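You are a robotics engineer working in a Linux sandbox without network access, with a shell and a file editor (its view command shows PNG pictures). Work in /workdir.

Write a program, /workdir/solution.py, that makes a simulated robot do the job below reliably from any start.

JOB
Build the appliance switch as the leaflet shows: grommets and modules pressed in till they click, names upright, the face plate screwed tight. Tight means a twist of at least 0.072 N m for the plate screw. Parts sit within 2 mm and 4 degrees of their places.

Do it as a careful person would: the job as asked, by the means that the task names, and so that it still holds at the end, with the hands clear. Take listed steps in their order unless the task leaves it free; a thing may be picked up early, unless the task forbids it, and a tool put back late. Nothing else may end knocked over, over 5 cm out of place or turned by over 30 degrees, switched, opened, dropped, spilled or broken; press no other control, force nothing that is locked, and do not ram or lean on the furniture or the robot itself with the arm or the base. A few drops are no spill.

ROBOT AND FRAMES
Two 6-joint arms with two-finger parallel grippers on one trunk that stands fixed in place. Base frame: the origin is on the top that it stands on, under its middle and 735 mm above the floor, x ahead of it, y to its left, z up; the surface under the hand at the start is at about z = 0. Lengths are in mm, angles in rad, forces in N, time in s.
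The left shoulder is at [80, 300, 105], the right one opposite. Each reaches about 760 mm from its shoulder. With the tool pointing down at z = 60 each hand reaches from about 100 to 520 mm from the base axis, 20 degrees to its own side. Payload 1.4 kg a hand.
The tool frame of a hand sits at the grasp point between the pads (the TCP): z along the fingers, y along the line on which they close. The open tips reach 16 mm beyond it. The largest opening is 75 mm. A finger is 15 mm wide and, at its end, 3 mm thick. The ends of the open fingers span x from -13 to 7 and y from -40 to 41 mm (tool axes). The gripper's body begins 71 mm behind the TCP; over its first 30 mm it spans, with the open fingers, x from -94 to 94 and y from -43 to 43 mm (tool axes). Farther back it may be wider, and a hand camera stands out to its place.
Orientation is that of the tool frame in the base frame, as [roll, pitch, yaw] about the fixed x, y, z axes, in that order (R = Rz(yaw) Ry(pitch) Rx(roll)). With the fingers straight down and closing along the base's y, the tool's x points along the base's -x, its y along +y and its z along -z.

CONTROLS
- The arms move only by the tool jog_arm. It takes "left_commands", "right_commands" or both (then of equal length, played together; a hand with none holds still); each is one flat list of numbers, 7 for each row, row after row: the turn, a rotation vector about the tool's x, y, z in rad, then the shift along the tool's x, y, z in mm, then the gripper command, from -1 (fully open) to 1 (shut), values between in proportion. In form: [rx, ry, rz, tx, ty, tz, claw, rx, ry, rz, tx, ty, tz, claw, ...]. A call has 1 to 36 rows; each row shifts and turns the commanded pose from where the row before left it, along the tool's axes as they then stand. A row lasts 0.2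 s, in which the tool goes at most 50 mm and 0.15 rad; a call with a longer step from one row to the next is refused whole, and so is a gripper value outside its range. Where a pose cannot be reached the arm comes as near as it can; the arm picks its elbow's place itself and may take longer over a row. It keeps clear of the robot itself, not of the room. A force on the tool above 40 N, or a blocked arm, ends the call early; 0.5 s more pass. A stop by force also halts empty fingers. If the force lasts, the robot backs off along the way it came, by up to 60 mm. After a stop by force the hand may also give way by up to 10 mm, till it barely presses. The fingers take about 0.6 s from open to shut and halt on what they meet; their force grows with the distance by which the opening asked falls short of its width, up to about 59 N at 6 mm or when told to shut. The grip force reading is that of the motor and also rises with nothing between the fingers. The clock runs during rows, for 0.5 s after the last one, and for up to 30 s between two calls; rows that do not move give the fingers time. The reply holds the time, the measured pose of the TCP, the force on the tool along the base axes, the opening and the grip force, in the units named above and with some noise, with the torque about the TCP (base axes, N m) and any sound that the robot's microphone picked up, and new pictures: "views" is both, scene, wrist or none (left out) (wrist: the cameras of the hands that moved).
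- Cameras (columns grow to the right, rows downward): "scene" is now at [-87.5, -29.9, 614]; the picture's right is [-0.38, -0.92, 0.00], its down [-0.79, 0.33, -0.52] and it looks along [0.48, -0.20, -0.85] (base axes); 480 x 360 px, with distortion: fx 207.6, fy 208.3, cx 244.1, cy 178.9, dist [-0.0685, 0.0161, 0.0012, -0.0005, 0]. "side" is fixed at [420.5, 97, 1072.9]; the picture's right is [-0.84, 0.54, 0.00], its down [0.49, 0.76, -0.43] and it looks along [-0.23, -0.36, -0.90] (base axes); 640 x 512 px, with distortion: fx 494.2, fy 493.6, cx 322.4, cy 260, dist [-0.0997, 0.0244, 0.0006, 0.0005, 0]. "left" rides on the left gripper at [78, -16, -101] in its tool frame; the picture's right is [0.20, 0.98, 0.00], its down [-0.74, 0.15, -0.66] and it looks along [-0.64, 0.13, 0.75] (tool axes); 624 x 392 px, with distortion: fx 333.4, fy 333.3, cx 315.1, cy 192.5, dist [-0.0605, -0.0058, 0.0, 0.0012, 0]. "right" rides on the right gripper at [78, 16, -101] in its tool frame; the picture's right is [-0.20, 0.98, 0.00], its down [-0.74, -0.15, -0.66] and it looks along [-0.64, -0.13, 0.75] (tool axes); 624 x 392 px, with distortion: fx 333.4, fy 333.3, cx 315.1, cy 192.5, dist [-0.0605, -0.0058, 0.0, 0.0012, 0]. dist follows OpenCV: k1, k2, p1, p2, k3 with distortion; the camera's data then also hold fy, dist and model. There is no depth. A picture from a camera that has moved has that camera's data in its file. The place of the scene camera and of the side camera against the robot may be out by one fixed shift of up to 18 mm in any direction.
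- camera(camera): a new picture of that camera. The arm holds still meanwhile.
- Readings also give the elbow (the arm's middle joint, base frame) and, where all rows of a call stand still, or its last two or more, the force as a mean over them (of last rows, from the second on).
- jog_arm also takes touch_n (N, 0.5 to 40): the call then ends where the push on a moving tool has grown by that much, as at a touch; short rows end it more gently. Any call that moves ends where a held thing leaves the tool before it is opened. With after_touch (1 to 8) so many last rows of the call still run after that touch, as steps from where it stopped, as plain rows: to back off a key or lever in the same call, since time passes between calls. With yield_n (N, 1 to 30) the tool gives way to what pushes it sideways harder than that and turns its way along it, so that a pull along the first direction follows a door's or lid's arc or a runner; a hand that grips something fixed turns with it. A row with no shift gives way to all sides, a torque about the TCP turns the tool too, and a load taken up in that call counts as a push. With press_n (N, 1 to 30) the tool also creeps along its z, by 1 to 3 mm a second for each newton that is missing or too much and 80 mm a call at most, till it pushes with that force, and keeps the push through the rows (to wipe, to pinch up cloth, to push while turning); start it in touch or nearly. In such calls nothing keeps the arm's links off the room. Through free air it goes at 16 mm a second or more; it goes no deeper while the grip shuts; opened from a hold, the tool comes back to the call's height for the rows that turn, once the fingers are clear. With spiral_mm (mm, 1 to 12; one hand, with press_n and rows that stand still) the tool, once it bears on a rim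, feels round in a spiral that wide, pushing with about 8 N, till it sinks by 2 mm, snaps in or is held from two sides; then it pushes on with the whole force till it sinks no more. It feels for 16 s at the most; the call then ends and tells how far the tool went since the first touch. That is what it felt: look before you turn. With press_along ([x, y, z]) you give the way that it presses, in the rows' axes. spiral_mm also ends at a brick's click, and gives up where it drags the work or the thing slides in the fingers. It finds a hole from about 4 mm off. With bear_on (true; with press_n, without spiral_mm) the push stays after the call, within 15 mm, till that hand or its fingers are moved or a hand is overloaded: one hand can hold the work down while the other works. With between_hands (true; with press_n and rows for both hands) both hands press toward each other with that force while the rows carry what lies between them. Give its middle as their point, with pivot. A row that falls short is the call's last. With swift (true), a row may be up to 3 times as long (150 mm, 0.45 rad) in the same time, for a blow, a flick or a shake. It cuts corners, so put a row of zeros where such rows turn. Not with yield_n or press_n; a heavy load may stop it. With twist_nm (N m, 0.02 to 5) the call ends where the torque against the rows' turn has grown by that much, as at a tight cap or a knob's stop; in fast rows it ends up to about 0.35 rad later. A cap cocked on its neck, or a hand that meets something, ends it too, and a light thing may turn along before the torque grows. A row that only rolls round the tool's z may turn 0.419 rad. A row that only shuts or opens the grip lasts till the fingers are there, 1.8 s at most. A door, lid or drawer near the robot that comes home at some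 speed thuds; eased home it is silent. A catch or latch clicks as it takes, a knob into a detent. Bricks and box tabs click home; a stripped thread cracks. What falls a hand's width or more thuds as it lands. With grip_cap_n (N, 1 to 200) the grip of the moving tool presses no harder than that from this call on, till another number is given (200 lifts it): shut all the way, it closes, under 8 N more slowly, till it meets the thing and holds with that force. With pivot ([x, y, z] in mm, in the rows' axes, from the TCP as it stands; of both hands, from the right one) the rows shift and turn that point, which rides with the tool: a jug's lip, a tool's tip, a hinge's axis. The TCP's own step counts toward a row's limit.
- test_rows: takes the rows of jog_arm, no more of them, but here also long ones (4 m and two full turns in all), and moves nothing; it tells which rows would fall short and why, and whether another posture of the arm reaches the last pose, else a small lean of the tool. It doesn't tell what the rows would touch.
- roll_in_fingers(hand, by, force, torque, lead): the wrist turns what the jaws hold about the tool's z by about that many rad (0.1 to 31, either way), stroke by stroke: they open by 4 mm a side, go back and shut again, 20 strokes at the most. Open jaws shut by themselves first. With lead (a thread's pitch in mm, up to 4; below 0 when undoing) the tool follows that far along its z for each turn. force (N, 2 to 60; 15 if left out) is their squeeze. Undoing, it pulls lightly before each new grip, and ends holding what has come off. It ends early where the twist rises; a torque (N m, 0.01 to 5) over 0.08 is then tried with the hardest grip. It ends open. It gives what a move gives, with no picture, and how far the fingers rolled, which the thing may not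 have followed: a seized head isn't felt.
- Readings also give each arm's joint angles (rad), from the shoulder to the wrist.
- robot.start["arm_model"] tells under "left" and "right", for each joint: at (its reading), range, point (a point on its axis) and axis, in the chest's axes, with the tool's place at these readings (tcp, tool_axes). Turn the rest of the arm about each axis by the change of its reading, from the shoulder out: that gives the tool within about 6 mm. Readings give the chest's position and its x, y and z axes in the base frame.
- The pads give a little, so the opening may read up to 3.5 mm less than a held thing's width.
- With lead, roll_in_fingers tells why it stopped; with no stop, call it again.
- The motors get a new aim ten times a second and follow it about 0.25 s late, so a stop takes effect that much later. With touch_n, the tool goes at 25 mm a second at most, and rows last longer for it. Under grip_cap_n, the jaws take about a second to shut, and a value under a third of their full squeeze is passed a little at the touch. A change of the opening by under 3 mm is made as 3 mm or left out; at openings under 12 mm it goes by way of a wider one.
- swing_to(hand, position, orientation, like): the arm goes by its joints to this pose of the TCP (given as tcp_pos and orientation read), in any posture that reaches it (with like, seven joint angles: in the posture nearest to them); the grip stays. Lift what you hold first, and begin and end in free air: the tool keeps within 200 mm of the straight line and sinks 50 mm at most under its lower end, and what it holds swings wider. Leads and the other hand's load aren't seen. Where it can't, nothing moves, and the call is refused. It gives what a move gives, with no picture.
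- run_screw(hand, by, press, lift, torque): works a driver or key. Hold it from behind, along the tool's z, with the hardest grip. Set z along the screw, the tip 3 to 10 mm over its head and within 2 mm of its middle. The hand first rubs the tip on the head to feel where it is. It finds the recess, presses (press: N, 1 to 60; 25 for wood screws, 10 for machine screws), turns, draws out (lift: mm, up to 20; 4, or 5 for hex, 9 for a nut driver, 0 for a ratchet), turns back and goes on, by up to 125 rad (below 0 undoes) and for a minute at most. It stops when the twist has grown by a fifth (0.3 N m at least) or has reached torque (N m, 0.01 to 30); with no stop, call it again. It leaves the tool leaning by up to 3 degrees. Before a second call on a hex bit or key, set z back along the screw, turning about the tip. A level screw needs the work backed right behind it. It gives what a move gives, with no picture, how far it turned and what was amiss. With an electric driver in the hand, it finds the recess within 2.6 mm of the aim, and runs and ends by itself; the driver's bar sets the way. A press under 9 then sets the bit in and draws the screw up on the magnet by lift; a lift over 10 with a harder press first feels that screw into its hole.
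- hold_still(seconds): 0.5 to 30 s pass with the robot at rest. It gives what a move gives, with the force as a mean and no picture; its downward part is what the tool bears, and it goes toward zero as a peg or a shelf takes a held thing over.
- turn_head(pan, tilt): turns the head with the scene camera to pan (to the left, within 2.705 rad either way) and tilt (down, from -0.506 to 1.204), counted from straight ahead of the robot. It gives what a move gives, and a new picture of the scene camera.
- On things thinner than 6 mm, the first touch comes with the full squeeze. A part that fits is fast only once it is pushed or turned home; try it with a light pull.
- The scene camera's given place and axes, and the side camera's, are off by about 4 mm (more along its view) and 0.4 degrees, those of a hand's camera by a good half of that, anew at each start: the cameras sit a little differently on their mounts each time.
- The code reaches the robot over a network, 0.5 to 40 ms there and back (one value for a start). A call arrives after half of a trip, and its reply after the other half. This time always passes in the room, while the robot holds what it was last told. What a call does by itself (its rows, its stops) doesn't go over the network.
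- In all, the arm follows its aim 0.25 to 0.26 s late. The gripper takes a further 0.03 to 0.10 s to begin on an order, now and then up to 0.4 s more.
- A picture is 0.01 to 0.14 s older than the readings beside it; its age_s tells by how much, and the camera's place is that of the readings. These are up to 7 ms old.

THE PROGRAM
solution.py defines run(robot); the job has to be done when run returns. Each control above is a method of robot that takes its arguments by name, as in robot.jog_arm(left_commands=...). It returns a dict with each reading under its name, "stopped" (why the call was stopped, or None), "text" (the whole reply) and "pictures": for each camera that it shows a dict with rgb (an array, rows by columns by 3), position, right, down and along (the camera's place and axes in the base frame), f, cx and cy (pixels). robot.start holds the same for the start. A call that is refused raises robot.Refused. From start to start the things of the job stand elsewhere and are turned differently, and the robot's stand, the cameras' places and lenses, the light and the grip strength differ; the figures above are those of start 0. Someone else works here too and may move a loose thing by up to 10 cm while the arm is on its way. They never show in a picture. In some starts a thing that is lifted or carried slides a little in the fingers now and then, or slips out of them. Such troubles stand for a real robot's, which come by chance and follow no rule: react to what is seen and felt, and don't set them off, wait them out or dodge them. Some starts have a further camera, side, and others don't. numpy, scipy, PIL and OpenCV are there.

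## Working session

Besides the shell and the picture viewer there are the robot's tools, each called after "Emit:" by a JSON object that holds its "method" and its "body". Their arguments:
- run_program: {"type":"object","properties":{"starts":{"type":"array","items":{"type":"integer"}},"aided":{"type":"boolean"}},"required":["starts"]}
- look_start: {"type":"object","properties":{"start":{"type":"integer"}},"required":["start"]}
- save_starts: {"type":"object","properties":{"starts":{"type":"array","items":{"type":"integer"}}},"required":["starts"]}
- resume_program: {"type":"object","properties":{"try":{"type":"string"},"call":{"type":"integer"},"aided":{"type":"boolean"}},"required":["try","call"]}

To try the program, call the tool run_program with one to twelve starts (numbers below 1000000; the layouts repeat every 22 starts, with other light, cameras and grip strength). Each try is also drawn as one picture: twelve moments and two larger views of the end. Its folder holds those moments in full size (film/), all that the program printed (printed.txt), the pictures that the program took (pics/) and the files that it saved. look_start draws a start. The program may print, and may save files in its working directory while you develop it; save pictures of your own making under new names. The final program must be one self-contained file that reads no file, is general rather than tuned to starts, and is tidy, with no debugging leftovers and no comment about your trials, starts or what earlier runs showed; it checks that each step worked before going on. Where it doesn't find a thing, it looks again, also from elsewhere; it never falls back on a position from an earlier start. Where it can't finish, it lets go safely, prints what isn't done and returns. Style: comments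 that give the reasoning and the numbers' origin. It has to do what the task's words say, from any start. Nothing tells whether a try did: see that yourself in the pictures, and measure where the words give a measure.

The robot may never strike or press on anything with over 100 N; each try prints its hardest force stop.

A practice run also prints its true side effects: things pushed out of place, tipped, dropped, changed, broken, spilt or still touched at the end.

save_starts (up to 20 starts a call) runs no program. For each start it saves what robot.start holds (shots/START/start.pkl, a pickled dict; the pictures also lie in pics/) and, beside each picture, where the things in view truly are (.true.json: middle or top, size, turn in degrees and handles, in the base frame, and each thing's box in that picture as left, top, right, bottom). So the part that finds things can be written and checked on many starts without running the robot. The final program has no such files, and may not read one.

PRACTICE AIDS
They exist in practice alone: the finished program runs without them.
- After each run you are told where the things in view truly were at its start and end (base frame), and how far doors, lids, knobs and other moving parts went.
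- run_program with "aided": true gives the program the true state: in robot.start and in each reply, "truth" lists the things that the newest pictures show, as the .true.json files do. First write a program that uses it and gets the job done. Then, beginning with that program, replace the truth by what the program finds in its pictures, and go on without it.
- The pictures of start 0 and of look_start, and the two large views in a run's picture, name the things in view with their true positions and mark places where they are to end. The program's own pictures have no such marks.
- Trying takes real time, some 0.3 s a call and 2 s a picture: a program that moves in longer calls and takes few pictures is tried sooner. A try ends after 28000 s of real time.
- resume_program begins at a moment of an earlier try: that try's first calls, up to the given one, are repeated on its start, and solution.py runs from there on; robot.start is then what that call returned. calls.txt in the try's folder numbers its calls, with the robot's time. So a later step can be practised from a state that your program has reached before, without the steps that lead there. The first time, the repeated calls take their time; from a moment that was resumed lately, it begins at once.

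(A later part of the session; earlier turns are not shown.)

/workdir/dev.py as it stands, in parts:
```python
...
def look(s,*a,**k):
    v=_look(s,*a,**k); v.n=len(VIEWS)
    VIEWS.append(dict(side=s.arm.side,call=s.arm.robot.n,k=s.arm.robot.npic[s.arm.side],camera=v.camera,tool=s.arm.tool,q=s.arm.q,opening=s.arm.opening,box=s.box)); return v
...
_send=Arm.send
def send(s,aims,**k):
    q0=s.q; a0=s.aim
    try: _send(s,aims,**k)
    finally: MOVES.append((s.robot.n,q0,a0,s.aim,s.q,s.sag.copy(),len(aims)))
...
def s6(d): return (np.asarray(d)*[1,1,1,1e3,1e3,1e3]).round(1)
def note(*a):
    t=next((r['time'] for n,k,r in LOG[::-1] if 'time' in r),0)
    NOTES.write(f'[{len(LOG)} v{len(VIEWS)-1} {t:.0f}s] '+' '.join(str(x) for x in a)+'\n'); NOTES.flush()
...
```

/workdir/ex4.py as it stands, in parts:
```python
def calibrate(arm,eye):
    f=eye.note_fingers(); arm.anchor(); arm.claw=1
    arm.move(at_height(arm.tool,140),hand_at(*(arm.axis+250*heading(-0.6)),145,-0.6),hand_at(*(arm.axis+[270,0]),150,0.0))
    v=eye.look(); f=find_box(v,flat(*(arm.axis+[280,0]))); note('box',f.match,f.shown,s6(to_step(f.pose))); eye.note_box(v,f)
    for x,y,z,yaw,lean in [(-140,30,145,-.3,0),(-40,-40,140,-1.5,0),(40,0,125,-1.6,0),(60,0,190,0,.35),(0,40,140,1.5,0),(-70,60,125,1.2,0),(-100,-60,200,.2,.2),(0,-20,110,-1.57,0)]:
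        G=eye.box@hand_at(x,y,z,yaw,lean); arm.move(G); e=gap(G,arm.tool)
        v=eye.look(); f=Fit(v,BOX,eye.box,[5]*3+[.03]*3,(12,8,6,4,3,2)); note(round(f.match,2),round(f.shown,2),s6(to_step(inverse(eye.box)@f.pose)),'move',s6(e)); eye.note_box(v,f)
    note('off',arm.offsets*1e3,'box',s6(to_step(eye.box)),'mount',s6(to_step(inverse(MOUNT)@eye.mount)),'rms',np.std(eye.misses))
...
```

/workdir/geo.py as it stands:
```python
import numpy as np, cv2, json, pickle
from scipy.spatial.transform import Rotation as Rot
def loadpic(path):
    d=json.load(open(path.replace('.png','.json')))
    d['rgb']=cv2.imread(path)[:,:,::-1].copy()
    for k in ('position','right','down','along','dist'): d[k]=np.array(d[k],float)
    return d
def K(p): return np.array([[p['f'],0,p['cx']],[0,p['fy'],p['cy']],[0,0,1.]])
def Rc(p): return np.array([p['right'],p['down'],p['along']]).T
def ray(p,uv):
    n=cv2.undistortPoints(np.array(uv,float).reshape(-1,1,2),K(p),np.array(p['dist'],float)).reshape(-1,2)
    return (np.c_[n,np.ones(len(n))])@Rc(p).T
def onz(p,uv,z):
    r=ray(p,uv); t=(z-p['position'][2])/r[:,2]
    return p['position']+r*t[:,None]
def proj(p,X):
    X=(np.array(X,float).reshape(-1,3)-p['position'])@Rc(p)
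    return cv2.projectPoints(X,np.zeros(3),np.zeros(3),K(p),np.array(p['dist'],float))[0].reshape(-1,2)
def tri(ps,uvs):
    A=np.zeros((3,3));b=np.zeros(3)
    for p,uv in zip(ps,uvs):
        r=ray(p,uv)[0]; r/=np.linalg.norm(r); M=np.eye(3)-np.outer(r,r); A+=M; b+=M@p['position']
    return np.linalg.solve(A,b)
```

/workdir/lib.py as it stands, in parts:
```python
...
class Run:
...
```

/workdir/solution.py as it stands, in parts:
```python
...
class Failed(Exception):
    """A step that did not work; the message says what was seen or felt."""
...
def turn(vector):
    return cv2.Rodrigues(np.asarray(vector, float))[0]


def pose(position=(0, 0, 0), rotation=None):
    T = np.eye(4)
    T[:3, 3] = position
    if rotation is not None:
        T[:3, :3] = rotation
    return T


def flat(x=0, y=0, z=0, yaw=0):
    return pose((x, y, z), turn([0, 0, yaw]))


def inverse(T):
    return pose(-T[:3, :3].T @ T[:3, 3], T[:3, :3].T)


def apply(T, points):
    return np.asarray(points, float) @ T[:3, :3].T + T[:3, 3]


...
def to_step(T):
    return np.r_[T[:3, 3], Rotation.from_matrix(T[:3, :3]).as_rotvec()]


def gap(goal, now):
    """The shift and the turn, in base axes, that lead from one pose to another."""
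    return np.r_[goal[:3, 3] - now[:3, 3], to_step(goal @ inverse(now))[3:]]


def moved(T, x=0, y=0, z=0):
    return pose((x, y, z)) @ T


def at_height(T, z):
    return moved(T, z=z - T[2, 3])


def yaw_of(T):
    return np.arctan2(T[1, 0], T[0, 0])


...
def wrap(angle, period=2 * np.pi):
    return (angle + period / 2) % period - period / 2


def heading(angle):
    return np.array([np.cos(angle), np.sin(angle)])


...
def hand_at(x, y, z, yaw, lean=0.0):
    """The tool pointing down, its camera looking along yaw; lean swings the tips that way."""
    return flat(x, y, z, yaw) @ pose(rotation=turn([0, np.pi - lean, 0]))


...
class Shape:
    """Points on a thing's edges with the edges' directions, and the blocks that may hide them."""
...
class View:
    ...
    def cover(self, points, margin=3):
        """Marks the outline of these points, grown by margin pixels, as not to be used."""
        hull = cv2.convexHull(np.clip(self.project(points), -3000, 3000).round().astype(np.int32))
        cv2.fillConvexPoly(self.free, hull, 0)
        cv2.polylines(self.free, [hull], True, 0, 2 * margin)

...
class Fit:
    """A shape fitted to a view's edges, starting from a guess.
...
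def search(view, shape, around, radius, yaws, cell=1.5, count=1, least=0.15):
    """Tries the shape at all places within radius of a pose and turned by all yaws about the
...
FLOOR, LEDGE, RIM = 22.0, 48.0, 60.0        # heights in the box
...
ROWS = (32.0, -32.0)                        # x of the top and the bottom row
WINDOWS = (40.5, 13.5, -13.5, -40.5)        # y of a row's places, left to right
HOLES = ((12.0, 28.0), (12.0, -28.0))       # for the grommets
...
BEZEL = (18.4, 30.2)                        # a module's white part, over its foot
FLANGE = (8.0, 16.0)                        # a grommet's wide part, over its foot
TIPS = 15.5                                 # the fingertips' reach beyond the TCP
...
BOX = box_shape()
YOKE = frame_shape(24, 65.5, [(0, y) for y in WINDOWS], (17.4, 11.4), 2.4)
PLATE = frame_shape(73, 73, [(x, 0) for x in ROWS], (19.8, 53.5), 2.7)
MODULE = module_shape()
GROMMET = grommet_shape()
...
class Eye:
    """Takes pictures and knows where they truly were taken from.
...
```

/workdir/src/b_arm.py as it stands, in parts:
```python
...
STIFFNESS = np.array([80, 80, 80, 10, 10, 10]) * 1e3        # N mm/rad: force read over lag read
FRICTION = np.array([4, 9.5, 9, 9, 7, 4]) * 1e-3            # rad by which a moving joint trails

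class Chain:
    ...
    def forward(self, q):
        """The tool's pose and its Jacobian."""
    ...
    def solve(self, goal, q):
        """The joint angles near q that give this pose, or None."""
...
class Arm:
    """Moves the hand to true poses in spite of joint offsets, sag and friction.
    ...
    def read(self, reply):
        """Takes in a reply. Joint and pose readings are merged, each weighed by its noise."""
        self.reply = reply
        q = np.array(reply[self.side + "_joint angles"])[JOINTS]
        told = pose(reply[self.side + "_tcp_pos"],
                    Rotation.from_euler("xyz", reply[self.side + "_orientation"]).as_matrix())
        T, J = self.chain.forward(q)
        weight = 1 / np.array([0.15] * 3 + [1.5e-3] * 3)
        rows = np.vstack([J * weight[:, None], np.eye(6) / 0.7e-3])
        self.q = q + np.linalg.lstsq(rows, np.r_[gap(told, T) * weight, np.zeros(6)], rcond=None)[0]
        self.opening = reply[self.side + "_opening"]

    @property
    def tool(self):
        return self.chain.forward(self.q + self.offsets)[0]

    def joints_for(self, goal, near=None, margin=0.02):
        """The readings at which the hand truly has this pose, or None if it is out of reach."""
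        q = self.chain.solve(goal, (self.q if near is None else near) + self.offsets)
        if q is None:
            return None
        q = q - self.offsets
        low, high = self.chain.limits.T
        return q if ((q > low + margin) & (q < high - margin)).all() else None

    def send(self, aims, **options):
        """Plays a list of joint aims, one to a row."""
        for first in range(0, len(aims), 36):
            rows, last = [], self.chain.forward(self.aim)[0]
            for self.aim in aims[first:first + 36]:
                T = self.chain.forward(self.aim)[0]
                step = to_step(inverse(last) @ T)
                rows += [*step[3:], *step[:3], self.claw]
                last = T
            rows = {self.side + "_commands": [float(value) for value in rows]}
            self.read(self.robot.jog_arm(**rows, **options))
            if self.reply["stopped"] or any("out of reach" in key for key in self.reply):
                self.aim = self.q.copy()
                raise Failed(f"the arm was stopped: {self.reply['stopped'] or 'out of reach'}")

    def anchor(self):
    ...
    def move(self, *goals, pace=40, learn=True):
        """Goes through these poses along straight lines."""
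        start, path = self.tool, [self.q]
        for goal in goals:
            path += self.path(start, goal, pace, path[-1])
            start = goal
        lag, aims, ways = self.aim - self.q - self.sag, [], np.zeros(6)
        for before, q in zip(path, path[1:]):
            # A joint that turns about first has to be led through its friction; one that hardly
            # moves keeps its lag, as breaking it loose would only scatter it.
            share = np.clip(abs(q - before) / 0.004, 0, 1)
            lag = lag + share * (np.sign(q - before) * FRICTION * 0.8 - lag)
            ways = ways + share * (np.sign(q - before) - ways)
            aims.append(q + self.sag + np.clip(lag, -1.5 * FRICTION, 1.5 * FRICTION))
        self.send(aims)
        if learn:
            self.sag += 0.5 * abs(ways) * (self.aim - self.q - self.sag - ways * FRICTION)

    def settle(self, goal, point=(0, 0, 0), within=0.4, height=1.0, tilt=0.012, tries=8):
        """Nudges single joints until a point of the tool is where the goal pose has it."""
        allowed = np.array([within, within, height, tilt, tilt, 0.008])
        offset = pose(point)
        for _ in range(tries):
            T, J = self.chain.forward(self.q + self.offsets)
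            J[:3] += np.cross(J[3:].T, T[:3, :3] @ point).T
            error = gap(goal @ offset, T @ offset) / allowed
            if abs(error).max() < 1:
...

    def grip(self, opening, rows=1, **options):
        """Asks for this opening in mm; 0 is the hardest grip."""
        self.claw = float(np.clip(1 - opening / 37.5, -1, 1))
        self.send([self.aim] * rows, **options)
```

```bash
cd /workdir; python - <<'E'
s=open('src/b_arm.py').read()
s=s.replace("FRICTION = np.array([4, 9.5, 9, 9, 7, 4]) * 1e-3 ","FRICTION = np.array([5, 10, 11, 11, 7, 6]) * 1e-3")
a=s.index("    def joints_for"); b=s.index("    def send")
s=s[:a]+'''    def joints_for(self, goal, near=None, margin=0.02):
        """The readings at which the hand truly has this pose, or None if it is out of reach."""
        if near is None:
            # The posture at the start, swung toward the goal and rolled to its yaw.
            bearing = np.arctan2(*(goal[:2, 3] - self.axis)[::-1])
            near = np.r_[bearing, self.chain.rest[1:5], wrap(bearing - yaw_of(goal) + np.pi)]
        q = self.chain.solve(goal, near + self.offsets)
        if q is None:
            return None
        q = q - self.offsets
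        low, high = self.chain.limits.T
        return q if ((q > low + margin) & (q < high - margin)).all() else None

    def leaned(self, goal):
        """The pose with the tips swung outward as far as the wrist's range makes necessary."""
        out = goal[:2, 3] - self.axis
        hinge = np.array([out[1], -out[0], 0]) / np.linalg.norm(out)
        for lean in np.arange(0, 0.9, 0.03):
            T = pose(goal[:3, 3], turn(lean * hinge) @ goal[:3, :3])
            if self.joints_for(T, margin=0.05) is not None:
                return T
        raise Failed("a pose is out of reach")

'''+s[b:]
s=s.replace('''        self.opening = reply[self.side + "_opening"]
''','''        self.opening = reply[self.side + "_opening"]
        self.heard += [str(value) for key, value in reply.items() if "sound" in key and value]
''')
s=s.replace("self.sag += 0.5 * abs(ways)","self.sag += 0.3 * abs(ways)")
a=s.index("    def settle"); b=s.index("    def grip")
s=s[:a]+'''    def shake(self, q, used=True):
        """Brings the joints in use to q by a dying shake, which frees them from their friction."""
        aim = np.where(used, q + self.sag, self.aim)
        swing = FRICTION * [1, 1, -1, 1, 1, 1] * used       # the elbow against shoulder and wrist
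        self.send([aim + swing * size * (-1) ** k for k, size in enumerate(np.linspace(2.8, 0.9, 10))]
                  + [aim])
        self.sag += 0.6 * (self.aim - self.q - self.sag) * used

    def jacobian(self, point):
        """For a point that rides with the tool."""
        T, J = self.chain.forward(self.q + self.offsets)
        J[:3] += np.cross(J[3:].T, T[:3, :3] @ point).T
        return J

    def settle(self, goal, point=(0, 0, 0), within=0.45, above=0.0, tries=7):
        """Brings a point of the tool to where the goal pose has it, within so many mm.

        With above, it stops that much higher, on the arc on which sink() then comes to the goal.
        """
        allowed = np.array([within, within, 2 * within, 0.015, 0.015, 0.008])
        target = self.joints_for(goal, self.q)
        if target is None:
            raise Failed("a pose is out of reach")
        self.shake(target + np.eye(6)[1] * above / self.jacobian(point)[2, 1])
        for _ in range(tries):
            J = self.jacobian(point)
            if above:
                J = J - np.outer(J[:, 1], J[2]) / J[2, 1]
            J = J / allowed[:, None]
            error = J @ (target - self.q)
            if abs(error).max() < 1:
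                return True
            # Each joint that is shaken comes to rest some 1.5 mrad off: use those that leave least.
            options = []
            for used in map(np.array, itertools.product((False, True), repeat=6)):
                if used.any() and not (above and used[1]):
                    change = np.zeros(6)
                    change[used] = np.linalg.lstsq(J[:, used], error, rcond=None)[0]
                    left = np.sum((error - J @ change) ** 2) + np.sum((1.2e-3 * J[:, used]) ** 2)
                    options.append((left + 0.01 * used.sum() + np.sum((change / 0.03) ** 2), change, used))
            _, change, used = min(options, key=lambda option: option[0])
            self.shake(self.q + change, used)
        return False

    def sink(self, depth, point=(0, 0, 0)):
        """Lowers the hand by the shoulder alone. The other joints stay stuck, so the line is kept."""
        change = -depth / self.jacobian(point)[2, 1]
        aim = self.aim.copy()
        aim[1] = self.q[1] + self.sag[1] + change + np.sign(change) * FRICTION[1]
        rows = 2 + int(abs(depth) / 3)
        self.send([self.aim + (aim - self.aim) * (k + 1) / rows for k in range(rows)])

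    def lag_for(self, force, point=(0, 0, 0)):
        """How far the aims must lie beyond the joints for this force at a point of the tool."""
        return self.jacobian(point)[:3].T @ force / STIFFNESS

    def ramp(self, aim, rows):
        self.send([self.aim + (aim - self.aim) * (k + 1) / rows for k in range(rows)])

'''+s[b:]
open('src/b_arm.py','w').write(s)
E
cat > ex6.py <<'E'
KIND={'module':dict(shape=MODULE,width=38,tips=21,top=35,z=0,gap=14),'grommet':dict(shape=GROMMET,width=26,tips=10,top=16,z=0,gap=16),
      'yoke':dict(shape=YOKE,width=48,tips=2,top=8,z=18,gap=14),'plate':dict(shape=PLATE,width=24.4,tips=3.5,top=8,z=18,gap=16)}
def travel(arm,G,z=105):
    T=arm.tool; up=[arm.leaned(at_height(hand_at(*T[:3,3],yaw_of(T)+np.pi),z))] if T[2,3]<z-3 else []
    over=[arm.leaned(at_height(G,z))] if G[2,3]<z-3 else []
    arm.move(*up,*over,arm.leaned(G))
def pick(arm,eye,kind,T,yaw):
    K=KIND[kind]; arm.claw=1-(K['width']+K['gap'])/37.5
    grasp=lambda T:T@hand_at(0,0,K['tips']+TIPS,yaw)
    travel(arm,moved(grasp(T),z=45))
    v=eye.look(); yaws=[0] if kind=='grommet' else np.radians([-6,-3,0,3,6])
    F=search(v,K['shape'],T,90 if kind=='grommet' else 15,yaws,1.5); f=Fit(v,K['shape'],F[0][1],[4,4,1.5,.005,.005,.15]); note(kind,'found',round(f.match,2),s6(gap(f.pose,T)))
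    T=flat(*f.pose[:3,3],0 if kind=='grommet' else yaw_of(f.pose)); up=K['top']-K['tips']+8
    arm.move(arm.leaned(moved(grasp(T),z=up)))
    v=eye.look(); f=Fit(v,K['shape'],T,[4,4,1.5,.005,.005,.15]); note(' near',round(f.match,2),s6(gap(f.pose,T)))
    T=flat(*f.pose[:3,3],0 if kind=='grommet' else yaw_of(f.pose)); G=arm.leaned(grasp(T))
    arm.move(moved(G,z=up/2),G,pace=15); e=gap(G,arm.tool); n=arm.robot.n
    if abs(e[:3]).max()>1.: arm.settle(G,within=.6 ,tries=3)
    note(' at grasp',s6(e),s6(gap(G,arm.tool)),arm.robot.n-n)
    before=arm.tool; arm.grip(0); note(' grip',arm.opening,arm.reply['right_grip_force'],s6(gap(arm.tool,before)))
    held=inverse(arm.tool)@T; held[1,3]=0
    arm.move(arm.leaned(moved(grasp(T),z=30)),pace=20)
    v=eye.look(); f=Fit(v,K['shape'],arm.tool@held,[2,2,1,.03,.03,.05],(8,6,4,3,2)); note(' held',round(f.match,2),round(f.shown,2),s6(to_step(inverse(arm.tool@held)@f.pose)),arm.opening,arm.reply['right_ft_force'])
    return inverse(arm.tool)@f.pose
def place(arm,eye,kind,held,spot,rim,scene,force,work=None):
    K=KIND[kind]; shape=K['shape']; foot=held[:3,3]
    entry=lambda box:at_height(box@spot,rim+box[2,3])
    if kind=='grommet': spot=spot[0]@inverse(flat(yaw=wrap(yaw_of(inverse(held))+np.pi)))@flat(yaw=spot[1])
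    travel(arm,moved(entry(eye.box),z=14)@inverse(held),z=72+K['tips']+TIPS+10)
    for k in range(2):
        v=eye.look(); f=Fit(v,shape,arm.tool@held,[2,2,1,.03,.03,.05],(8,6,4,3,2)); d=to_step(inverse(arm.tool@held)@f.pose); held=inverse(arm.tool)@f.pose
        v.cover(apply(f.pose,shape.points)); b=Fit(v,scene,eye.box,[1.5]*3+[.006]*3,(6,4,3,2))
        G=entry(b.pose)@inverse(held); foot=held[:3,3]
        note(' hover',round(f.match,2),s6(d),'box',round(b.match,2),round(b.shown,2),s6(gap(entry(b.pose),entry(eye.box))),'goal',s6(gap(G,G0)) if k else ''); G0=G
        n=arm.robot.n
        if k==0: ok=arm.settle(G,foot,above=8); note(' settle',ok,arm.robot.n-n)
    if np.linalg.norm(d[:3])>1: arm.settle(G,foot,above=8)
    def where(): return s6(gap(arm.tool@held,b.pose@spot))
    arm.sink((arm.tool@held)[2,3]-entry(b.pose)[2,3]+3.5,foot); note(' sunk',where(),'rim',rim-spot[2,3],arm.reply['right_ft_force'],arm.heard)
    eye.look()
    if (arm.tool@held)[2,3]>entry(b.pose)[2,3]-2:
        arm.sink(3,foot); note(' sunk more',where())
    if (arm.tool@held)[2,3]>entry(b.pose)[2,3]-2:
        q=arm.q+arm.sag+arm.lag_for([0,0,-3],foot)
        arm.send([q+arm.lag_for(np.r_[heading(a*np.pi/3)*(1+a/9),0],foot) for a in range(18)]+[q]); note(' wiggled',where(),arm.heard)
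    if (arm.tool@held)[2,3]>entry(b.pose)[2,3]-2: raise Failed('blocked')
    S=moved(b.pose@spot,z=4.5 if kind=='plate' else 0)@inverse(held); arm.move(S,pace=8,learn=False); note(' down',where(),arm.reply['right_ft_force'],arm.heard)
    for F in force:
        if arm.heard: break
        arm.ramp(arm.joints_for(at_height(S,arm.tool[2,3]),arm.q)+arm.sag+arm.lag_for([0,0,-F],foot),3); note(' push',F,where(),arm.reply['right_ft_force'],arm.heard)
    if arm.heard: note(arm.reply['text'][-300:])
    arm.heard=[]
    arm.ramp(arm.q+arm.sag,3); note(' eased',where())
    arm.grip(K['width']+(3 if kind=='plate' else 6)); arm.move(moved(arm.tool,z=12),pace=10,learn=False); arm.move(at_height(S,110))
    v=eye.look(); b=Fit(v,scene,eye.box,[1.5]*3+[.006]*3); f=Fit(v,shape,b.pose@spot,[2,2,3,.03,.03,.05],front=Shape((scene,b.pose))); note(' result',round(f.match,2),round(f.shown,2),s6(gap(f.pose,b.pose@spot)))
    return Shape((scene,np.eye(4)),(shape,spot))
def run(robot):
    arm=Arm(robot,'right'); eye=Eye(arm); calibrate(arm,eye)
    truth=robot.start['truth']; truth=truth['things'] if isinstance(truth,dict) else truth
    def get(name): return [flat(*t['centre'][:2],t['foot_top_z'][0],0 if 'grom' in name else np.radians(t['yaw']+90)) for t in truth if name in t['name']]
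    for c,yaw in (((181,-350),-.9),((274,-518),-.9)):
        travel(arm,hand_at(*(c-25*heading(yaw)),62,yaw,.7),120); eye.look()
    scene=BOX
    for T,h,yaw in zip(get('grommet'),HOLES,(-1.57,1.57)):
        held=pick(arm,eye,'grommet',T,-1.); scene=place(arm,eye,'grommet',held,(flat(*h,FLOOR-FLANGE[0]),yaw),FLOOR,scene,(8,14,20,26))
    for T,x in zip(get('yoke'),ROWS):
        held=pick(arm,eye,'yoke',T,np.pi/2); scene=place(arm,eye,'yoke',held,flat(x,0,LEDGE),59,scene,(5,))
    for i,name in ((3,'tap'),(2,'hood'),(1,'hob'),(0,'oven'),(7,'wine'),(6,'dish'),(5,'freezer'),(4,'fridge')):
        held=pick(arm,eye,'module',get(name)[0],-np.pi/2); scene=place(arm,eye,'module',held,flat(ROWS[i//4],WINDOWS[i%4],56-BEZEL[0]),56,scene,(8,14,20,26))
    held=pick(arm,eye,'plate',get('plate')[0],np.pi/2); scene=place(arm,eye,'plate',held,flat(0,0,RIM),68.3,scene,())
E
sed -n '1,/^def run/p' ex4.py | head -n -1 > excal.py; cat src/*.py excal.py ex6.py dev.py > solution.py
```

```text
(no output)
```

Emit:
{"method": "run_program", "body": {"starts": [0], "aided": true}}

```text
start 0: the program ran to its end; ended at 39 s after 21 calls; force stops 0; side effects: none; picture: runs/011_start0/film.png
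truly, at the start (base frame, mm): grid yoke middle [147.0, -56.0, 22.0], turned -100.0 degrees; grid yoke middle [224.0, -70.0, 22.0], turned -100.0 degrees; face plate middle [349.0, -92.0, 22.0], turned -100.0 degrees; cable grommet middle [335.0, -464.0, 8.0], turned -77.0 degrees; cable grommet middle [274.0, -518.0, 8.0], turned -63.0 degrees; oven switch module middle [326.0, -525.0, 17.0], turned -88.0 degrees; hob switch module middle [182.0, -574.0, 17.0], turned -104.0 degrees; hood switch module middle [322.0, -610.0, 17.0], turned -99.0 degrees; boiling tap switch module middle [181.0, -350.0, 17.0], turned -89.0 degrees; fridge switch module middle [234.0, -668.0, 17.0], turned -106.0 degrees; freezer switch module middle [253.0, -584.0, 17.0], turned -104.0 degrees; dishwasher switch module middle [178.0, -419.0, 17.0], turned -100.0 degrees; wine cooler switch module middle [255.0, -462.0, 17.0], turned -103.0 degrees; leg socket middle [356.0, 243.0, 28.0], turned -90.0 degrees; levelling foot middle [465.0, 243.0, 21.0], turned -90.0 degrees; socket block middle [310.0, 243.0, 9.0], turned -90.0 degrees
truly, at the end (base frame, mm): grid yoke middle [147.0, -56.0, 22.0], turned -100.0 degrees; grid yoke middle [224.0, -70.0, 22.0], turned -100.0 degrees; face plate middle [349.0, -92.0, 22.0], turned -100.0 degrees; cable grommet middle [335.0, -464.0, 8.0], turned -77.0 degrees; cable grommet middle [274.0, -518.0, 8.0], turned -63.0 degrees; oven switch module middle [326.0, -525.0, 17.0], turned -88.0 degrees; hob switch module middle [182.0, -574.0, 17.0], turned -104.0 degrees; hood switch module middle [322.0, -610.0, 17.0], turned -99.0 degrees; boiling tap switch module middle [181.0, -350.0, 17.0], turned -89.0 degrees; fridge switch module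 middle [234.0, -668.0, 17.0], turned -106.0 degrees; freezer switch module middle [253.0, -584.0, 17.0], turned -104.0 degrees; dishwasher switch module middle [178.0, -419.0, 17.0], turned -100.0 degrees; wine cooler switch module middle [255.0, -462.0, 17.0], turned -103.0 degrees; plate screw middle [478.0, -485.0, 21.0], turned -94.0 degrees; leg socket middle [356.0, 243.0, 28.0], turned -90.0 degrees; levelling foot middle [465.0, 243.0, 21.0], turned -90.0 degrees
Traceback (most recent call last):
  File "solution.py", line 844, in run
    try: _run(Rec(robot))
         ~~~~^^^^^^^^^^^^
  File "solution.py", line 801, in run
    travel(arm,hand_at(*(c-25*heading(yaw)),62,yaw,.7),120); eye.look()
    ~~~~~~^^^^^^^^^^^^^^^^^^^^^^^^^^^^^^^^^^^^^^^^^^^^^^^^^
  File "solution.py", line 745, in travel
    arm.move(*up,*over,arm.leaned(G))
    ~~~~~~~~^^^^^^^^^^^^^^^^^^^^^^^^^
  File "solution.py", line 245, in move
    self.send(aims)
    ~~~~~~~~~^^^^^^
  File "solution.py", line 833, in send
    try: _send(s,aims,**k)
         ~~~~~^^^^^^^^^^^^
  File "solution.py", line 206, in send
    raise Failed(f"the arm was stopped: {self.reply['stopped'] or 'out of reach'}")
<run_path>.Failed: the arm was stopped: out of reach
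```

```bash
cd /workdir; tail -n +10 runs/011*/notes.txt | cut -c1-220
```

```text
[20 v8 34s] off [  0.    -5.28   9.7  -11.17 -12.49 -45.37] box [ 355.8 -294.1    0.     0.     0.     7.4] mount [-1.9 -0.2 -0.4 -2.2  0.2  3.9] rms 0.845688005298844
```

```bash
cd /workdir; python - <<'E'
from lib import *
R=Run('011'); print(R.log[-1][2]['text'][:900]); print(R.moves[-1][3]); print(R.start['arm_model']['right']['range'],R.start['arm_model']['right']['point'], R.start['arm_model']['right']['tcp'])
E
```

```text
time: 38.7
left_tcp_pos: [392.5, 294.6, 118.7]
left_orientation: [-3.133, -0.03, -3.14]
left_ft_force: [0.3, -0.3, 0.4]
left_torque: [0.0, -0.03, 0.0]
left_opening: 75.0
left_grip_force: 0.2
left_joint angles: [0.01, 0.436, 0.0, 1.321, 1.412, 1.56, 0.012]
left_elbow: [191.0, 299.0, 344.0]
right_tcp_pos: [167.2, -331.4, 80.0]
right_orientation: [3.11, 0.703, 2.182]
right_ft_force: [0.6, -1.4, 2.5]
right_torque: [0.02, 0.15, 0.08]
right_opening: 0.0
right_grip_force: 45.5
right_joint angles: [0.41, -0.96, 0.0, 2.567, 1.328, 2.25, 1.286]
right_elbow: [-120.0, -378.0, 256.1]
right hand out of reach, approached as far as the arm can: row 18 (row 18: the arm would meet the robot's body; short by 8.0 mm and 0.0 rad)
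right joints allow a turn about the tool's z of: [0.0, -0.175]
chest position: [0.0, 0.0, 104.9]
chest axes: [[1.0, 0.0, 0.0], [0.0, 1.0, 0.0], [0.0, 0.0, 1.0]]
head pan, tilt: [-0.
[ 0.41 -0.96  2.57  1.33  2.25  1.29]
[[-2.58309, 3.01942], [-1.53589, 2.05949], [0.0, 0.0], [0.03491, 3.05433], [-1.53589, 1.53589], [0.03491, 3.10669], [-2.05949, 2.05949]] [[60.0, -300.0, -40.9], [69.4, -317.7, 0.0], [69.4, -317.7, 0.0], [115.5, -404.6, 245.0], [233.5, -627.4, 252.6], [252.3, -662.9, 179.0], [234.0, -628.4, 143.3]] [190.4, -629.4, 12.1]
```

```bash
cd /workdir; sed -i 's/((181,-350),-.9),((274,-518),-.9)/((182,-574),-1.2),((274,-518),-.9)/' ex6.py; cat src/*.py excal.py ex6.py dev.py > solution.py
```

```text
(no output)
```

Emit:
{"method": "run_program", "body": {"starts": [0], "aided": true}}

```text
start 0: the program ran to its end; ended at 657 s after 418 calls; force stops 0; side effects: gs plate is still touched; picture: runs/012_start0/film.png
truly, at the start (base frame, mm): grid yoke middle [147.0, -56.0, 22.0], turned -100.0 degrees; grid yoke middle [224.0, -70.0, 22.0], turned -100.0 degrees; face plate middle [349.0, -92.0, 22.0], turned -100.0 degrees; cable grommet middle [335.0, -464.0, 8.0], turned -77.0 degrees; cable grommet middle [274.0, -518.0, 8.0], turned -63.0 degrees; oven switch module middle [326.0, -525.0, 17.0], turned -88.0 degrees; hob switch module middle [182.0, -574.0, 17.0], turned -104.0 degrees; hood switch module middle [322.0, -610.0, 17.0], turned -99.0 degrees; boiling tap switch module middle [181.0, -350.0, 17.0], turned -89.0 degrees; fridge switch module middle [234.0, -668.0, 17.0], turned -106.0 degrees; freezer switch module middle [253.0, -584.0, 17.0], turned -104.0 degrees; dishwasher switch module middle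 [178.0, -419.0, 17.0], turned -100.0 degrees; wine cooler switch module middle [255.0, -462.0, 17.0], turned -103.0 degrees; leg socket middle [356.0, 243.0, 28.0], turned -90.0 degrees; levelling foot middle [465.0, 243.0, 21.0], turned -90.0 degrees; socket block middle [310.0, 243.0, 9.0], turned -90.0 degrees
truly, at the end (base frame, mm): grid yoke middle [387.0, -295.0, 52.0], turned -90.0 degrees; grid yoke middle [323.0, -295.0, 52.0], turned -90.0 degrees; face plate middle [356.0, -294.0, 73.0], turned -90.0 degrees; cable grommet middle [367.0, -266.0, 27.0], turned -110.0 degrees; cable grommet middle [367.0, -323.0, 27.0], turned 82.0 degrees; oven switch module middle [388.0, -254.0, 56.0], turned -90.0 degrees; hob switch module middle [387.0, -281.0, 57.0], turned -91.0 degrees; hood switch module middle [387.0, -308.0, 56.0], turned -90.0 degrees; boiling tap switch module middle [387.0, -335.0, 56.0], turned -90.0 degrees; fridge switch module middle [324.0, -254.0, 59.0], turned -90.0 degrees; freezer switch module middle [323.0, -281.0, 58.0], turned -91.0 degrees; dishwasher switch module middle [323.0, -308.0, 56.0], turned -91.0 degrees; wine cooler switch module middle [323.0, -335.0, 56.0], turned -90.0 degrees; switch back box middle [355.0, -295.0, 31.0], turned -90.0 degrees; leg socket middle [356.0, 243.0, 28.0], turned -90.0 degrees; levelling foot middle [465.0, 243.0, 21.0], turned -90.0 degrees
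truly, parts that move: way bar (green end pushed in: it drives in; red: o slides from -5 (shut) to 5 (open) mm: 5 at the start, 5 to 5 on the way, 5 at the end; electric cross screwdriver shaft turns from 0 (shut) to 360 (open) degrees: -0 at the start, -0 to -0 on the way, -0 at the end
Traceback (most recent call last):
  File "solution.py", line 844, in run
    try: _run(Rec(robot))
         ~~~~^^^^^^^^^^^^
  File "solution.py", line 809, in run
    held=pick(arm,eye,'plate',get('plate')[0],np.pi/2); scene=place(arm,eye,'plate',held,flat(0,0,RIM),68.3,scene,())
                                                              ~~~~~^^^^^^^^^^^^^^^^^^^^^^^^^^^^^^^^^^^^^^^^^^^^^^^^^^
  File "solution.py", line 785, in place
    if (arm.tool@held)[2,3]>entry(b.pose)[2,3]-2: raise Failed('blocked')
                                                  ^^^^^^^^^^^^^^^^^^^^^^^
<run_path>.Failed: blocked
```

```bash
cd /workdir; tail -n +11 runs/012*/notes.txt | cut -c1-200 | sed 's/  */ /g' | head -70
```

```text
[26 v11 48s] grommet found 0.76 [ 1.8 0. -1.2 -1.8 -1.2 -164.7]
[28 v12 50s] near 0.77 [ -0. -1.7 -2. -1.3 -0.7 110.2]
[33 v12 62s] at grasp [-0.1 0.6 -1.2 3.2 -1.8 1.2] [ 1. 0.5 0.2 2.7 -1.9 -2.8] 4
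[34 v12 63s] grip 24.6 58.7 [-0. 0.6 -0.4 2.3 1.2 0.8]
[36 v13 64s] held 0.78 0.78 [ 0.7 -2. -1.3 -22.2 -23.6 -0.4] 24.6 [0.7, -0.2, -4.0]
[38 v14 68s] hover 0.92 [ 0.2 -0.5 -0.6 -15.2 -3.3 0.5] box 0.95 0.68 [ 0.3 1. -0. 4. -0.8 -0.5] goal 
[39 v14 71s] settle True 1
[40 v15 71s] hover 0.78 [ 0.1 -0.1 -0.1 -4.5 -2.6 0.1] box 0.92 0.64 [-0.1 -0.6 0.2 2.8 -0. -3.5] goal [-0.3 -1.5 0.3 4. 0.6 -3.1]
[41 v15 73s] sunk [-1.2 0.9 5.2 -3.6 6.6 6.4] rim 8.0 [-6.6, 1.3, -1.1] []
[43 v16 74s] down [-0.6 -0.6 1.3 -1.7 5.7 0.4] [0.7, 0.6, 2.0] []
[44 v16 75s] push 8 [-1. -1.1 0.5 -7.4 7.2 0.6] [1.3, -0.2, 6.3] []
[45 v16 76s] push 14 [-1.1 -1.8 -0.1 -8.9 7. 0.7] [2.6, 0.1, 13.3] []
[46 v16 77s] push 20 [-1.2 -2.3 -0.7 -9.8 7.2 -0.2] [0.7, 1.6, 18.9] []
[47 v16 78s] push 26 [ -3.1 -1.4 -2.6 -10. 13.6 3. ] [-0.5, -0.4, 24.5] []
[48 v16 80s] eased [-0.2 -0.6 1.4 -0.5 1.3 -2.5]
[52 v17 83s] result 0.63 1.0 [ 0.2 0.7 1.4 -26.8 12.1 1.5]
[54 v18 87s] grommet found 0.77 [ -0.2 -2.5 -1.1 -2. -1.5 -151.3]
[56 v19 88s] near 0.7 [ 0.5 -0.9 -1.8 -1. -0.2 96.2]
[61 v19 100s] at grasp [-0.6 -0.1 -6.3 -1. 1.6 3.2] [ 1.1 -1.1 1.3 -11.3 -7.7 -0.3] 4
[62 v19 101s] grip 24.9 59.1 [ 0.1 0.2 -0.3 -0.8 -1. 0.3]
[64 v20 103s] held 0.83 0.76 [ 0.1 -1.3 -1.3 -35.5 -22.8 -0.3] 24.9 [0.0, 0.4, -2.3]
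[67 v21 112s] hover 0.91 [ 0.2 -0.4 -0.6 -11.1 0.7 0. ] box 0.81 0.69 [-0. -0.4 -0.3 -0.7 -0. 1.4] goal 
[68 v21 115s] settle True 1
[69 v22 115s] hover 0.86 [ 0.1 -0.1 -0.2 -1.6 -2.1 0. ] box 0.8 0.65 [-0.2 -1. -0.2 -0.5 0.1 -2.1] goal [-0.2 -0.6 0.2 -2.2 -0.8 -3.5]
[70 v22 116s] sunk [-0.8 -0.3 6.8 -0.5 4.5 -2.2] rim 8.0 [-1.9, 0.3, 0.8] []
[72 v23 118s] sunk more [-0.6 0.2 6.2 -0.5 4.8 -2.5]
[73 v23 122s] wiggled [-3.6 1.6 2.6 7.8 16.2 -4.2] []
[74 v23 123s] down [ 1.2 -0.1 1.4 1.1 -3.2 1. ] [0.4, 1.6, 2.5] []
[75 v23 124s] push 8 [0.4 1.8 0.7 7.8 0.2 1.2] [0.8, -0.1, 6.4] []
[76 v23 125s] push 14 [0.5 1.4 0.1 8.3 0.7 1.5] [2.2, -1.0, 13.9] []
[77 v23 126s] push 20 [ 0.2 1.7 -0.5 9.9 1.9 -0.3] [1.0, -0.2, 19.3] []
[78 v23 127s] push 26 [-1.6 1.2 -2.2 11.2 7.9 -0.7] [-0.5, 0.8, 24.0] []
[79 v23 128s] eased [ 1. -0.1 1.4 3.8 -4.5 -0.6]
[83 v24 132s] result 0.59 1.0 [-0. -0.2 1.2 24.5 -5.1 0.1]
[85 v25 136s] yoke found 1.0 [-2.3 1.2 2.3 8. 4.7 6.4]
[87 v26 137s] near 0.97 [-0.2 -0.2 -0.1 9.9 4.1 2.3]
[88 v26 139s] at grasp [-0.5 -0.7 -0.1 2.5 6.2 3.3] [-0.5 -0.7 -0.1 2.5 6.2 3.3] 0
[89 v26 140s] grip 47.3 58.2 [-0.9 0.2 -0. 2.3 8.5 7.5]
[91 v27 142s] held 0.98 0.82 [ 0. 0.2 -0.1 12.3 16.5 4.4] 47.3 [0.8, -3.6, -4.4]
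[93 v28 146s] hover 0.94 [-0.1 -0.1 0.1 -0.1 0.8 -0.2] box 0.96 0.26 [ 0.3 -1.9 -0.1 0.2 -1.5 -3.4] goal 
[97 v28 157s] settle True 4
[98 v29 157s] hover 0.91 [ 0.1 0. -0.1 -0.6 -3.7 -0.9] box 0.9 0.29 [-0.1 -0.4 0. 0.5 -0.6 0.1] goal [-0.4 1.5 0.2 0.9 4.5 4.4]
[99 v29 158s] sunk [ -0. -1.2 9.7 3.6 -0.5 -10.7] rim 11.0 [-3.6, -0.9, -0.2] []
[101 v30 160s] sunk more [ 0.3 -1.1 9.6 3.9 -1.8 -10.6]
[102 v30 164s] wiggled [-0.1 0.4 7.5 13.8 1. -9.7] []
[103 v30 165s] down [ 0.1 0.4 2.3 9.1 -3.5 -4.8] [1.4, -0.9, 1.4] []
[104 v30 166s] push 5 [-0.3 1.1 0. 12. 0.8 -2.6] [2.7, 0.1, 2.9] []
[105 v30 167s] eased [-0.3 -0. 0.2 9.9 0.8 -4.8]
[109 v31 171s] result 0.99 0.84 [-0.2 0.4 0.2 0.7 1.7 -2.4]
[111 v32 174s] yoke found 1.0 [-2.3 2. 1.9 6. 3.1 6.8]
[113 v33 175s] near 0.97 [ 0.5 -0.2 -0.3 8.7 3.6 2.6]
[116 v33 182s] at grasp [ 0.7 0.6 -1.2 -2.5 1.3 1.7] [-0.5 0.2 0.1 5. 2.5 1.2] 2
[117 v33 184s] grip 47.3 59.1 [-0.7 0.2 0.1 -1.3 0.1 2.7]
[119 v34 185s] held 0.97 0.83 [ 0. -0.5 0.3 10.5 11.1 0.4] 47.3 [-0.5, 0.0, -2.5]
[121 v35 189s] hover 0.95 [-0. -0. -0. 0.5 0.4 1. ] box 0.86 0.44 [ 0.4 -1.2 -0.3 3.3 -0. -5.2] goal 
[123 v35 194s] settle True 2
[124 v36 194s] hover 0.98 [ 0. -0. 0. -0.5 0. -1.2] box 0.85 0.41 [-0. -0.1 -0.1 2.8 0.5 -1.9] goal [-0.5 1.1 0.1 -0.1 0.5 4.6]
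[125 v36 196s] sunk [-0.3 -1. 9.5 0.6 8.8 0.7] rim 11.0 [-0.9, 0.2, 1.3] []
[127 v37 197s] sunk more [-0.1 -1.5 9.4 0.8 7.7 -1.6]
[128 v37 201s] wiggled [-0.8 0.2 6.8 6.7 13. -3.3] []
[129 v37 202s] down [ 0.3 -0.4 0.7 3.9 2.5 -3. ] [3.1, -0.5, 1.1] []
[130 v37 204s] push 5 [-0.6 -0.1 -0. 8.1 7.7 -3.1] [-4.3, 0.7, 0.9] []
[131 v37 205s] eased [ 0.1 -1.5 0.4 6.5 3.9 -7.1]
[135 v38 208s] result 0.99 0.83 [ 0.3 -0.8 0.1 3.9 0.4 -2.3]
[138 v39 218s] module found 0.96 [ 0.7 -1.4 -0.9 -6.1 -0.4 9.6]
[140 v40 218s] near 0.92 [ 0.2 0.6 0.2 -5.3 -1.3 4.9]
[145 v40 231s] at grasp [-0.5 2. -0.4 -2.2 -2.5 2.6] [ 0.9 0.4 -0.5 2.8 7. -3.7] 4
[146 v40 232s] grip 37.2 58.8 [ 0.3 0.2 0. -0.4 -0.6 0.2]
[148 v41 233s] held 0.9 0.8 [ -0.2 -0.3 0.6 -6.8 -12.5 8. ] 37.2 [-1.3, -1.6, -4.2]
[150 v42 237s] hover 0.9 [ 0.2 0.2 -0.1 5.1 -8.1 5. ] box 0.81 0.46 [ 0.2 -0.1 -0.8 -10.7 0. 7. ] goal 
```

```bash
cd /workdir; python - <<'E'
from lib import *
R=Run('012'); keys=set()
base=set(R.log[5][2].keys())|set(R.log[4][2].keys())
for i,(n,k,r) in enumerate(R.log):
    ex=set(r.keys())-base
    if ex: print(i+1,n,{e:r[e] for e in ex})
E
tail -n +81 runs/012*/notes.txt | grep -v -e found -e near -e settle -e 'grip ' -e 'at grasp' -e ' held' -e hover | cut -c1-120 | sed 's/  */ /g; s/ v[0-9]* [0-9]*s//' | head -90
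```

```text
34 jog_arm {'right_mean force': [1.76, -1.24, 0.27], 'left_mean force': [0.08, -0.09, -0.16]}
49 jog_arm {'right_mean force': [0.42, -0.05, 0.57], 'left_mean force': [0.14, 0.11, -0.18]}
62 jog_arm {'right_mean force': [1.67, -1.93, -0.03], 'left_mean force': [-0.16, 0.16, -0.09]}
80 jog_arm {'right_mean force': [-0.46, 0.09, -0.25], 'left_mean force': [-0.03, -0.3, -0.04]}
89 jog_arm {'right_mean force': [0.0, 0.05, 2.39], 'left_mean force': [0.08, 0.17, -0.24]}
106 jog_arm {'right_mean force': [-3.21, -0.46, -1.69], 'left_mean force': [-0.03, -0.09, 0.2]}
117 jog_arm {'right_mean force': [-0.49, -0.76, -0.22], 'left_mean force': [0.13, -0.02, 0.05]}
132 jog_arm {'right_mean force': [-2.08, -0.1, -1.12], 'left_mean force': [0.06, -0.14, -0.26]}
146 jog_arm {'right_mean force': [-1.92, 0.23, 0.44], 'left_mean force': [-0.11, -0.2, -0.15]}
164 jog_arm {'heard': 'snap'}
167 jog_arm {'right_mean force': [0.7, -0.54, 0.49], 'left_mean force': [-0.21, 0.05, 0.21]}
180 jog_arm {'right_mean force': [0.1, -0.46, -0.38], 'left_mean force': [-0.07, -0.04, -0.22]}
197 jog_arm {'heard': 'snap'}
200 jog_arm {'right_mean force': [-0.42, -0.07, 0.69], 'left_mean force': [0.19, 0.05, -0.15]}
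210 jog_arm {'right_mean force': [-0.07, 1.08, -0.23], 'left_mean force': [-0.05, -0.2, -0.08]}
225 jog_arm {'heard': 'snap'}
227 jog_arm {'right_mean force': [-3.44, 0.48, -1.18], 'left_mean force': [0.16, -0.19, -0.26]}
240 jog_arm {'right_mean force': [-1.61, 1.53, 0.07], 'left_mean force': [0.12, 0.19, -0.04]}
255 jog_arm {'heard': 'snap'}
258 jog_arm {'right_mean force': [-1.28, -0.75, 0.19], 'left_mean force': [0.04, 0.11, 0.0]}
270 jog_arm {'right_mean force': [1.01, 0.05, 0.18], 'left_mean force': [-0.07, 0.22, -0.03]}
285 jog_arm {'heard': 'snap'}
288 jog_arm {'right_mean force': [-0.04, 0.31, -0.13], 'left_mean force': [-0.13, 0.01, -0.19]}
301 jog_arm {'right_mean force': [0.59, 0.08, 0.89], 'left_mean force': [0.3, 0.0, 0.06]}
322 jog_arm {'heard': 'snap'}
325 jog_arm {'right_mean force': [3.58, -0.67, 1.51], 'left_mean force': [-0.15, 0.15, 0.1]}
338 jog_arm {'right_mean force': [1.4, -1.63, 0.28], 'left_mean force': [0.0, -0.06, -0.16]}
359 jog_arm {'right_mean force': [1.9, -0.21, 0.87], 'left_mean force': [-0.12, 0.28, -0.08]}
372 jog_arm {'right_mean force': [-0.22, 0.83, 0.08], 'left_mean force': [-0.23, 0.08, 0.23]}
392 jog_arm {'right_mean force': [0.34, 0.97, 0.87], 'left_mean force': [-0.11, -0.15, 0.35]}
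406 jog_arm {'right_mean force': [-0.62, -0.45, -0.01], 'left_mean force': [-0.06, -0.05, -0.01]}
[157] sunk [ 0.1 0.6 16.8 -5. 5.1 2.4] rim 18.4 [-0.6, -0.3, 1.6] []
[159] sunk more [ 0.2 0.5 16.6 -4.9 5.6 1.2]
[160] wiggled [ -1.1 -0.5 13.7 -12.5 10.3 0.3] []
[161] down [ 0.3 -0.9 5.6 -0.5 -0.2 -5.3] [3.0, -0.4, 5.5] []
[162] push 8 [-0.2 -1.3 5. -4.5 -1.3 -4.4] [2.9, 0.4, 8.6] []
[163] push 14 [-0.3 -1.1 2.8 -6. 0.1 -3.1] [3.2, -0.6, 12.2] []
[164] push 20 [-0.9 -0.7 -1.8 -5.5 9.1 -4. ] [1.2, -0.2, 17.7] []
[165] push 26 [-2.9 -1.2 -3.8 -5.9 15.2 -4.2] [0.3, -1.1, 25.2] []
[166] eased [-0.6 -0.7 0.3 0.4 0.4 -7. ]
[170] result 0.95 0.76 [ 0.9 -0.3 1.1 -18.4 -27.7 5.9]
[191] sunk [ 0.1 1.2 17. -1.5 -3.8 -0.3] rim 18.4 [-1.3, 0.1, 1.7] []
[193] sunk more [-0.3 0.9 16.3 -0.9 -0.9 -1.5]
[194] down [ 0.3 -1. 6.2 -4. -7.8 -0.3] [1.4, -0.5, 6.8] []
[195] push 8 [-0.6 -1.9 5.1 -8.2 0.1 -2.2] [-3.3, 1.2, 5.4] []
[196] push 14 [-0.3 -1.8 3.3 -9.6 2.6 -2.7] [0.5, 0.9, 12.3] []
[197] push 20 [ -0.9 -1.8 -1.5 -10.1 6.6 -0.5] [-0.8, -0.4, 16.1] []
[198] push 26 [ -1.6 -3.1 -2.8 -11.7 6.2 -5.5] [-0.9, 0.7, 22.4] []
[199] eased [-0.3 -0.7 0.3 -4.4 -2.3 -2.9]
[203] result 0.97 0.75 [ -0. -0.3 0.7 -20.8 6.9 1.4]
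[217] sunk [ 0.2 1.5 16.9 -0.8 -11.2 16.8] rim 18.4 [-1.2, 0.2, -0.5] []
[219] sunk more [ 0.2 0.8 16.7 1. -10.2 13.5]
[220] wiggled [ 0.7 -0.8 14.4 -2.1 -9.5 13.1] []
[221] down [ 1.3 -0.4 8.6 -2.7 -13. 7.4] [-2.2, 0.5, 6.4] []
[222] push 8 [ 0.5 -1.5 8.3 -8.2 -10.1 7.8] [-3.4, 0.1, 4.9] []
[223] push 14 [ 0.7 -2. 6. -7.6 -4.6 11.7] [1.4, -1.0, 10.6] []
[224] push 20 [ 0.7 -1.4 3.3 -8.7 -1.8 14.3] [1.6, -0.8, 17.1] []
[225] push 26 [ 0.4 -2.3 -0.8 -10.1 -0.4 12.7] [-2.2, 1.2, 20.4] []
[226] eased [-0.3 -0.5 1.9 -2.8 -2.3 14.8]
[230] result 0.98 0.78 [ 0.4 -0.2 1.5 -4.3 13.2 -0.5]
[249] sunk [ 0.4 1.1 16.9 5.2 -0.4 -3.2] rim 18.4 [-1.4, 0.0, 0.1] []
[251] sunk more [ 0. 0.6 15.9 5.2 4.2 -5. ]
[252] down [ 0.6 0.8 4.6 0.3 -1.2 3.5] [4.0, 0.3, 7.7] []
[253] push 8 [ 0.2 -0.3 3.9 -4.9 1.7 2.7] [-2.0, -0.7, 6.8] []
[254] push 14 [ 0.1 -1.6 2.6 -7. 1.7 0. ] [0.3, 0.1, 13.4] []
[255] push 20 [-0.3 -1.1 -1.7 -6.5 9.8 1.2] [-2.6, -0.4, 15.5] []
[256] push 26 [-2.1 -1.1 -4.1 -8.8 12.8 2.7] [1.5, -1.5, 25.2] []
[257] eased [ 0.1 0.9 -0.3 -1.8 1.4 4.1]
[261] result 0.98 0.76 [ 1.1 -0.2 1.1 -22.4 -22.2 8.1]
[279] sunk [-0.6 1.3 17.6 1.5 4.4 3.7] rim 18.4 [-2.1, 0.6, 1.1] []
[281] sunk more [-0.8 0.7 16. 1.9 9.3 3.6]
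[282] down [ 0.4 -0.6 5.3 1.8 0.8 -3. ] [3.9, -1.4, 6.9] []
[283] push 8 [ 0. -1.3 5.2 -2.9 1.9 -1.4] [1.3, -0.9, 6.9] []
[284] push 14 [-0.2 -1.5 3.3 -4.8 2.8 -1.6] [4.1, -0.4, 11.4] []
[285] push 20 [-0.8 -2. -1.3 -3.7 10.7 -5.1] [-0.9, 1.1, 15.6] []
[286] push 26 [-1. -1.1 -2.1 -7.3 5.3 1.2] [-1.9, 0.2, 22.8] []
[287] eased [-0. -0.5 0.2 -0.6 -3.2 -2.3]
[291] result 0.98 0.76 [ 0.7 -0.3 0.7 -9.1 -17. 4.4]
[315] sunk [-1.3 1.7 17.7 0.1 5.7 4.1] rim 18.4 [-3.9, 0.8, -0.7] []
[317] sunk more [-1.4 1.6 17.5 1. 9.7 3.5]
[318] wiggled [-0.4 -0.3 15.9 -8.3 5.6 5.3] []
[319] down [ 0.1 -0.5 5.4 -1.6 -3.2 -1.1] [2.0, -1.5, 6.5] []
[320] push 8 [-0.4 -1.6 5.1 -6.7 -0.3 -1.4] [0.7, -0.4, 5.8] []
[321] push 14 [-0.7 -2.3 3.3 -8. 1.3 -3.2] [-1.5, 2.8, 10.3] []
[322] push 20 [-1.2 -2. -1.4 -8.4 6.8 -7.1] [0.3, 0.4, 15.1] []
[323] push 26 [-1.8 -2.3 -3.1 -9.9 8.3 -5.8] [-0.1, -0.2, 23.8] []
[324] eased [-0.6 -1.1 -0.2 -2.7 -1. -8.8]
[328] result 0.98 0.76 [ 0.7 -0.3 0.5 -5. -21.3 0.3]
[350] sunk [-0.4 -0.4 17.5 1.5 4.8 1.4] rim 18.4 [-0.8, -0.1, 0.3] []
[352] sunk more [-0.6 -0. 15.6 1.7 12.3 1.1]
[353] down [ 0.2 -0.2 5.4 -2.1 0.8 1.9] [3.1, -2.6, 7.5] []
[354] push 8 [ 0. -1.7 4.9 -8.1 0.8 1.7] [1.2, 0.0, 5.7] []
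[355] push 14 [-0.3 -1.7 3.8 -8.9 3.1 1.4] [0.8, -0.1, 10.8] []
[356] push 20 [-0.5 -2. 0.9 -9.2 4. 0.4] [-1.7, 1.3, 15.1] []
[357] push 26 [ -1.5 -1.9 -0.8 -10.5 8.7 3. ] [-0.3, -0.1, 22.0] []
[358] eased [ 0.1 -1.1 2.4 -2.7 -1.4 1.7]
[362] result 0.95 0.8 [ 0.7 1.9 4.3 34. -7.1 -1.8]
[384] sunk [-0.6 0.7 15.6 -0.5 12.8 1.7] rim 18.4 [-0.7, -1.0, -0.1] []
[386] down [-0.1 0.2 4.8 -0.8 6.1 0.3] [2.8, -0.9, 7.7] []
[387] push 8 [-0. -1.3 4.6 -6.1 -0.7 -1.2] [0.7, -0.2, 7.5] []
[388] push 14 [-0.4 -1.9 3.3 -8.2 0.5 0. ] [0.7, 0.6, 12.0] []
[389] push 20 [-0.9 -1.6 2.4 -9.8 1.8 0.3] [-1.7, 0.1, 16.6] []
[390] push 26 [ -1.2 -2.4 -0.8 -12.6 9.7 4.9] [-0.4, 0.6, 21.8] []
[391] eased [ 0.4 -0.7 3.2 -2.8 -3.7 5.7]
[395] result 0.82 0.8 [ 1. 1.7 5.1 34.5 -15.5 5.5]
[415] sunk [ 0.5 -0.3 11.4 1.8 -14.5 0.1] rim 8.299999999999997 [-6.1, -0.2, 0.8] []
[417] sunk more [ 0.8 0.1 11.7 1.9 -15.5 -0.4]
[418] wiggled [ 0.1 0.1 9.5 1. -9.6 -3.4] []
```

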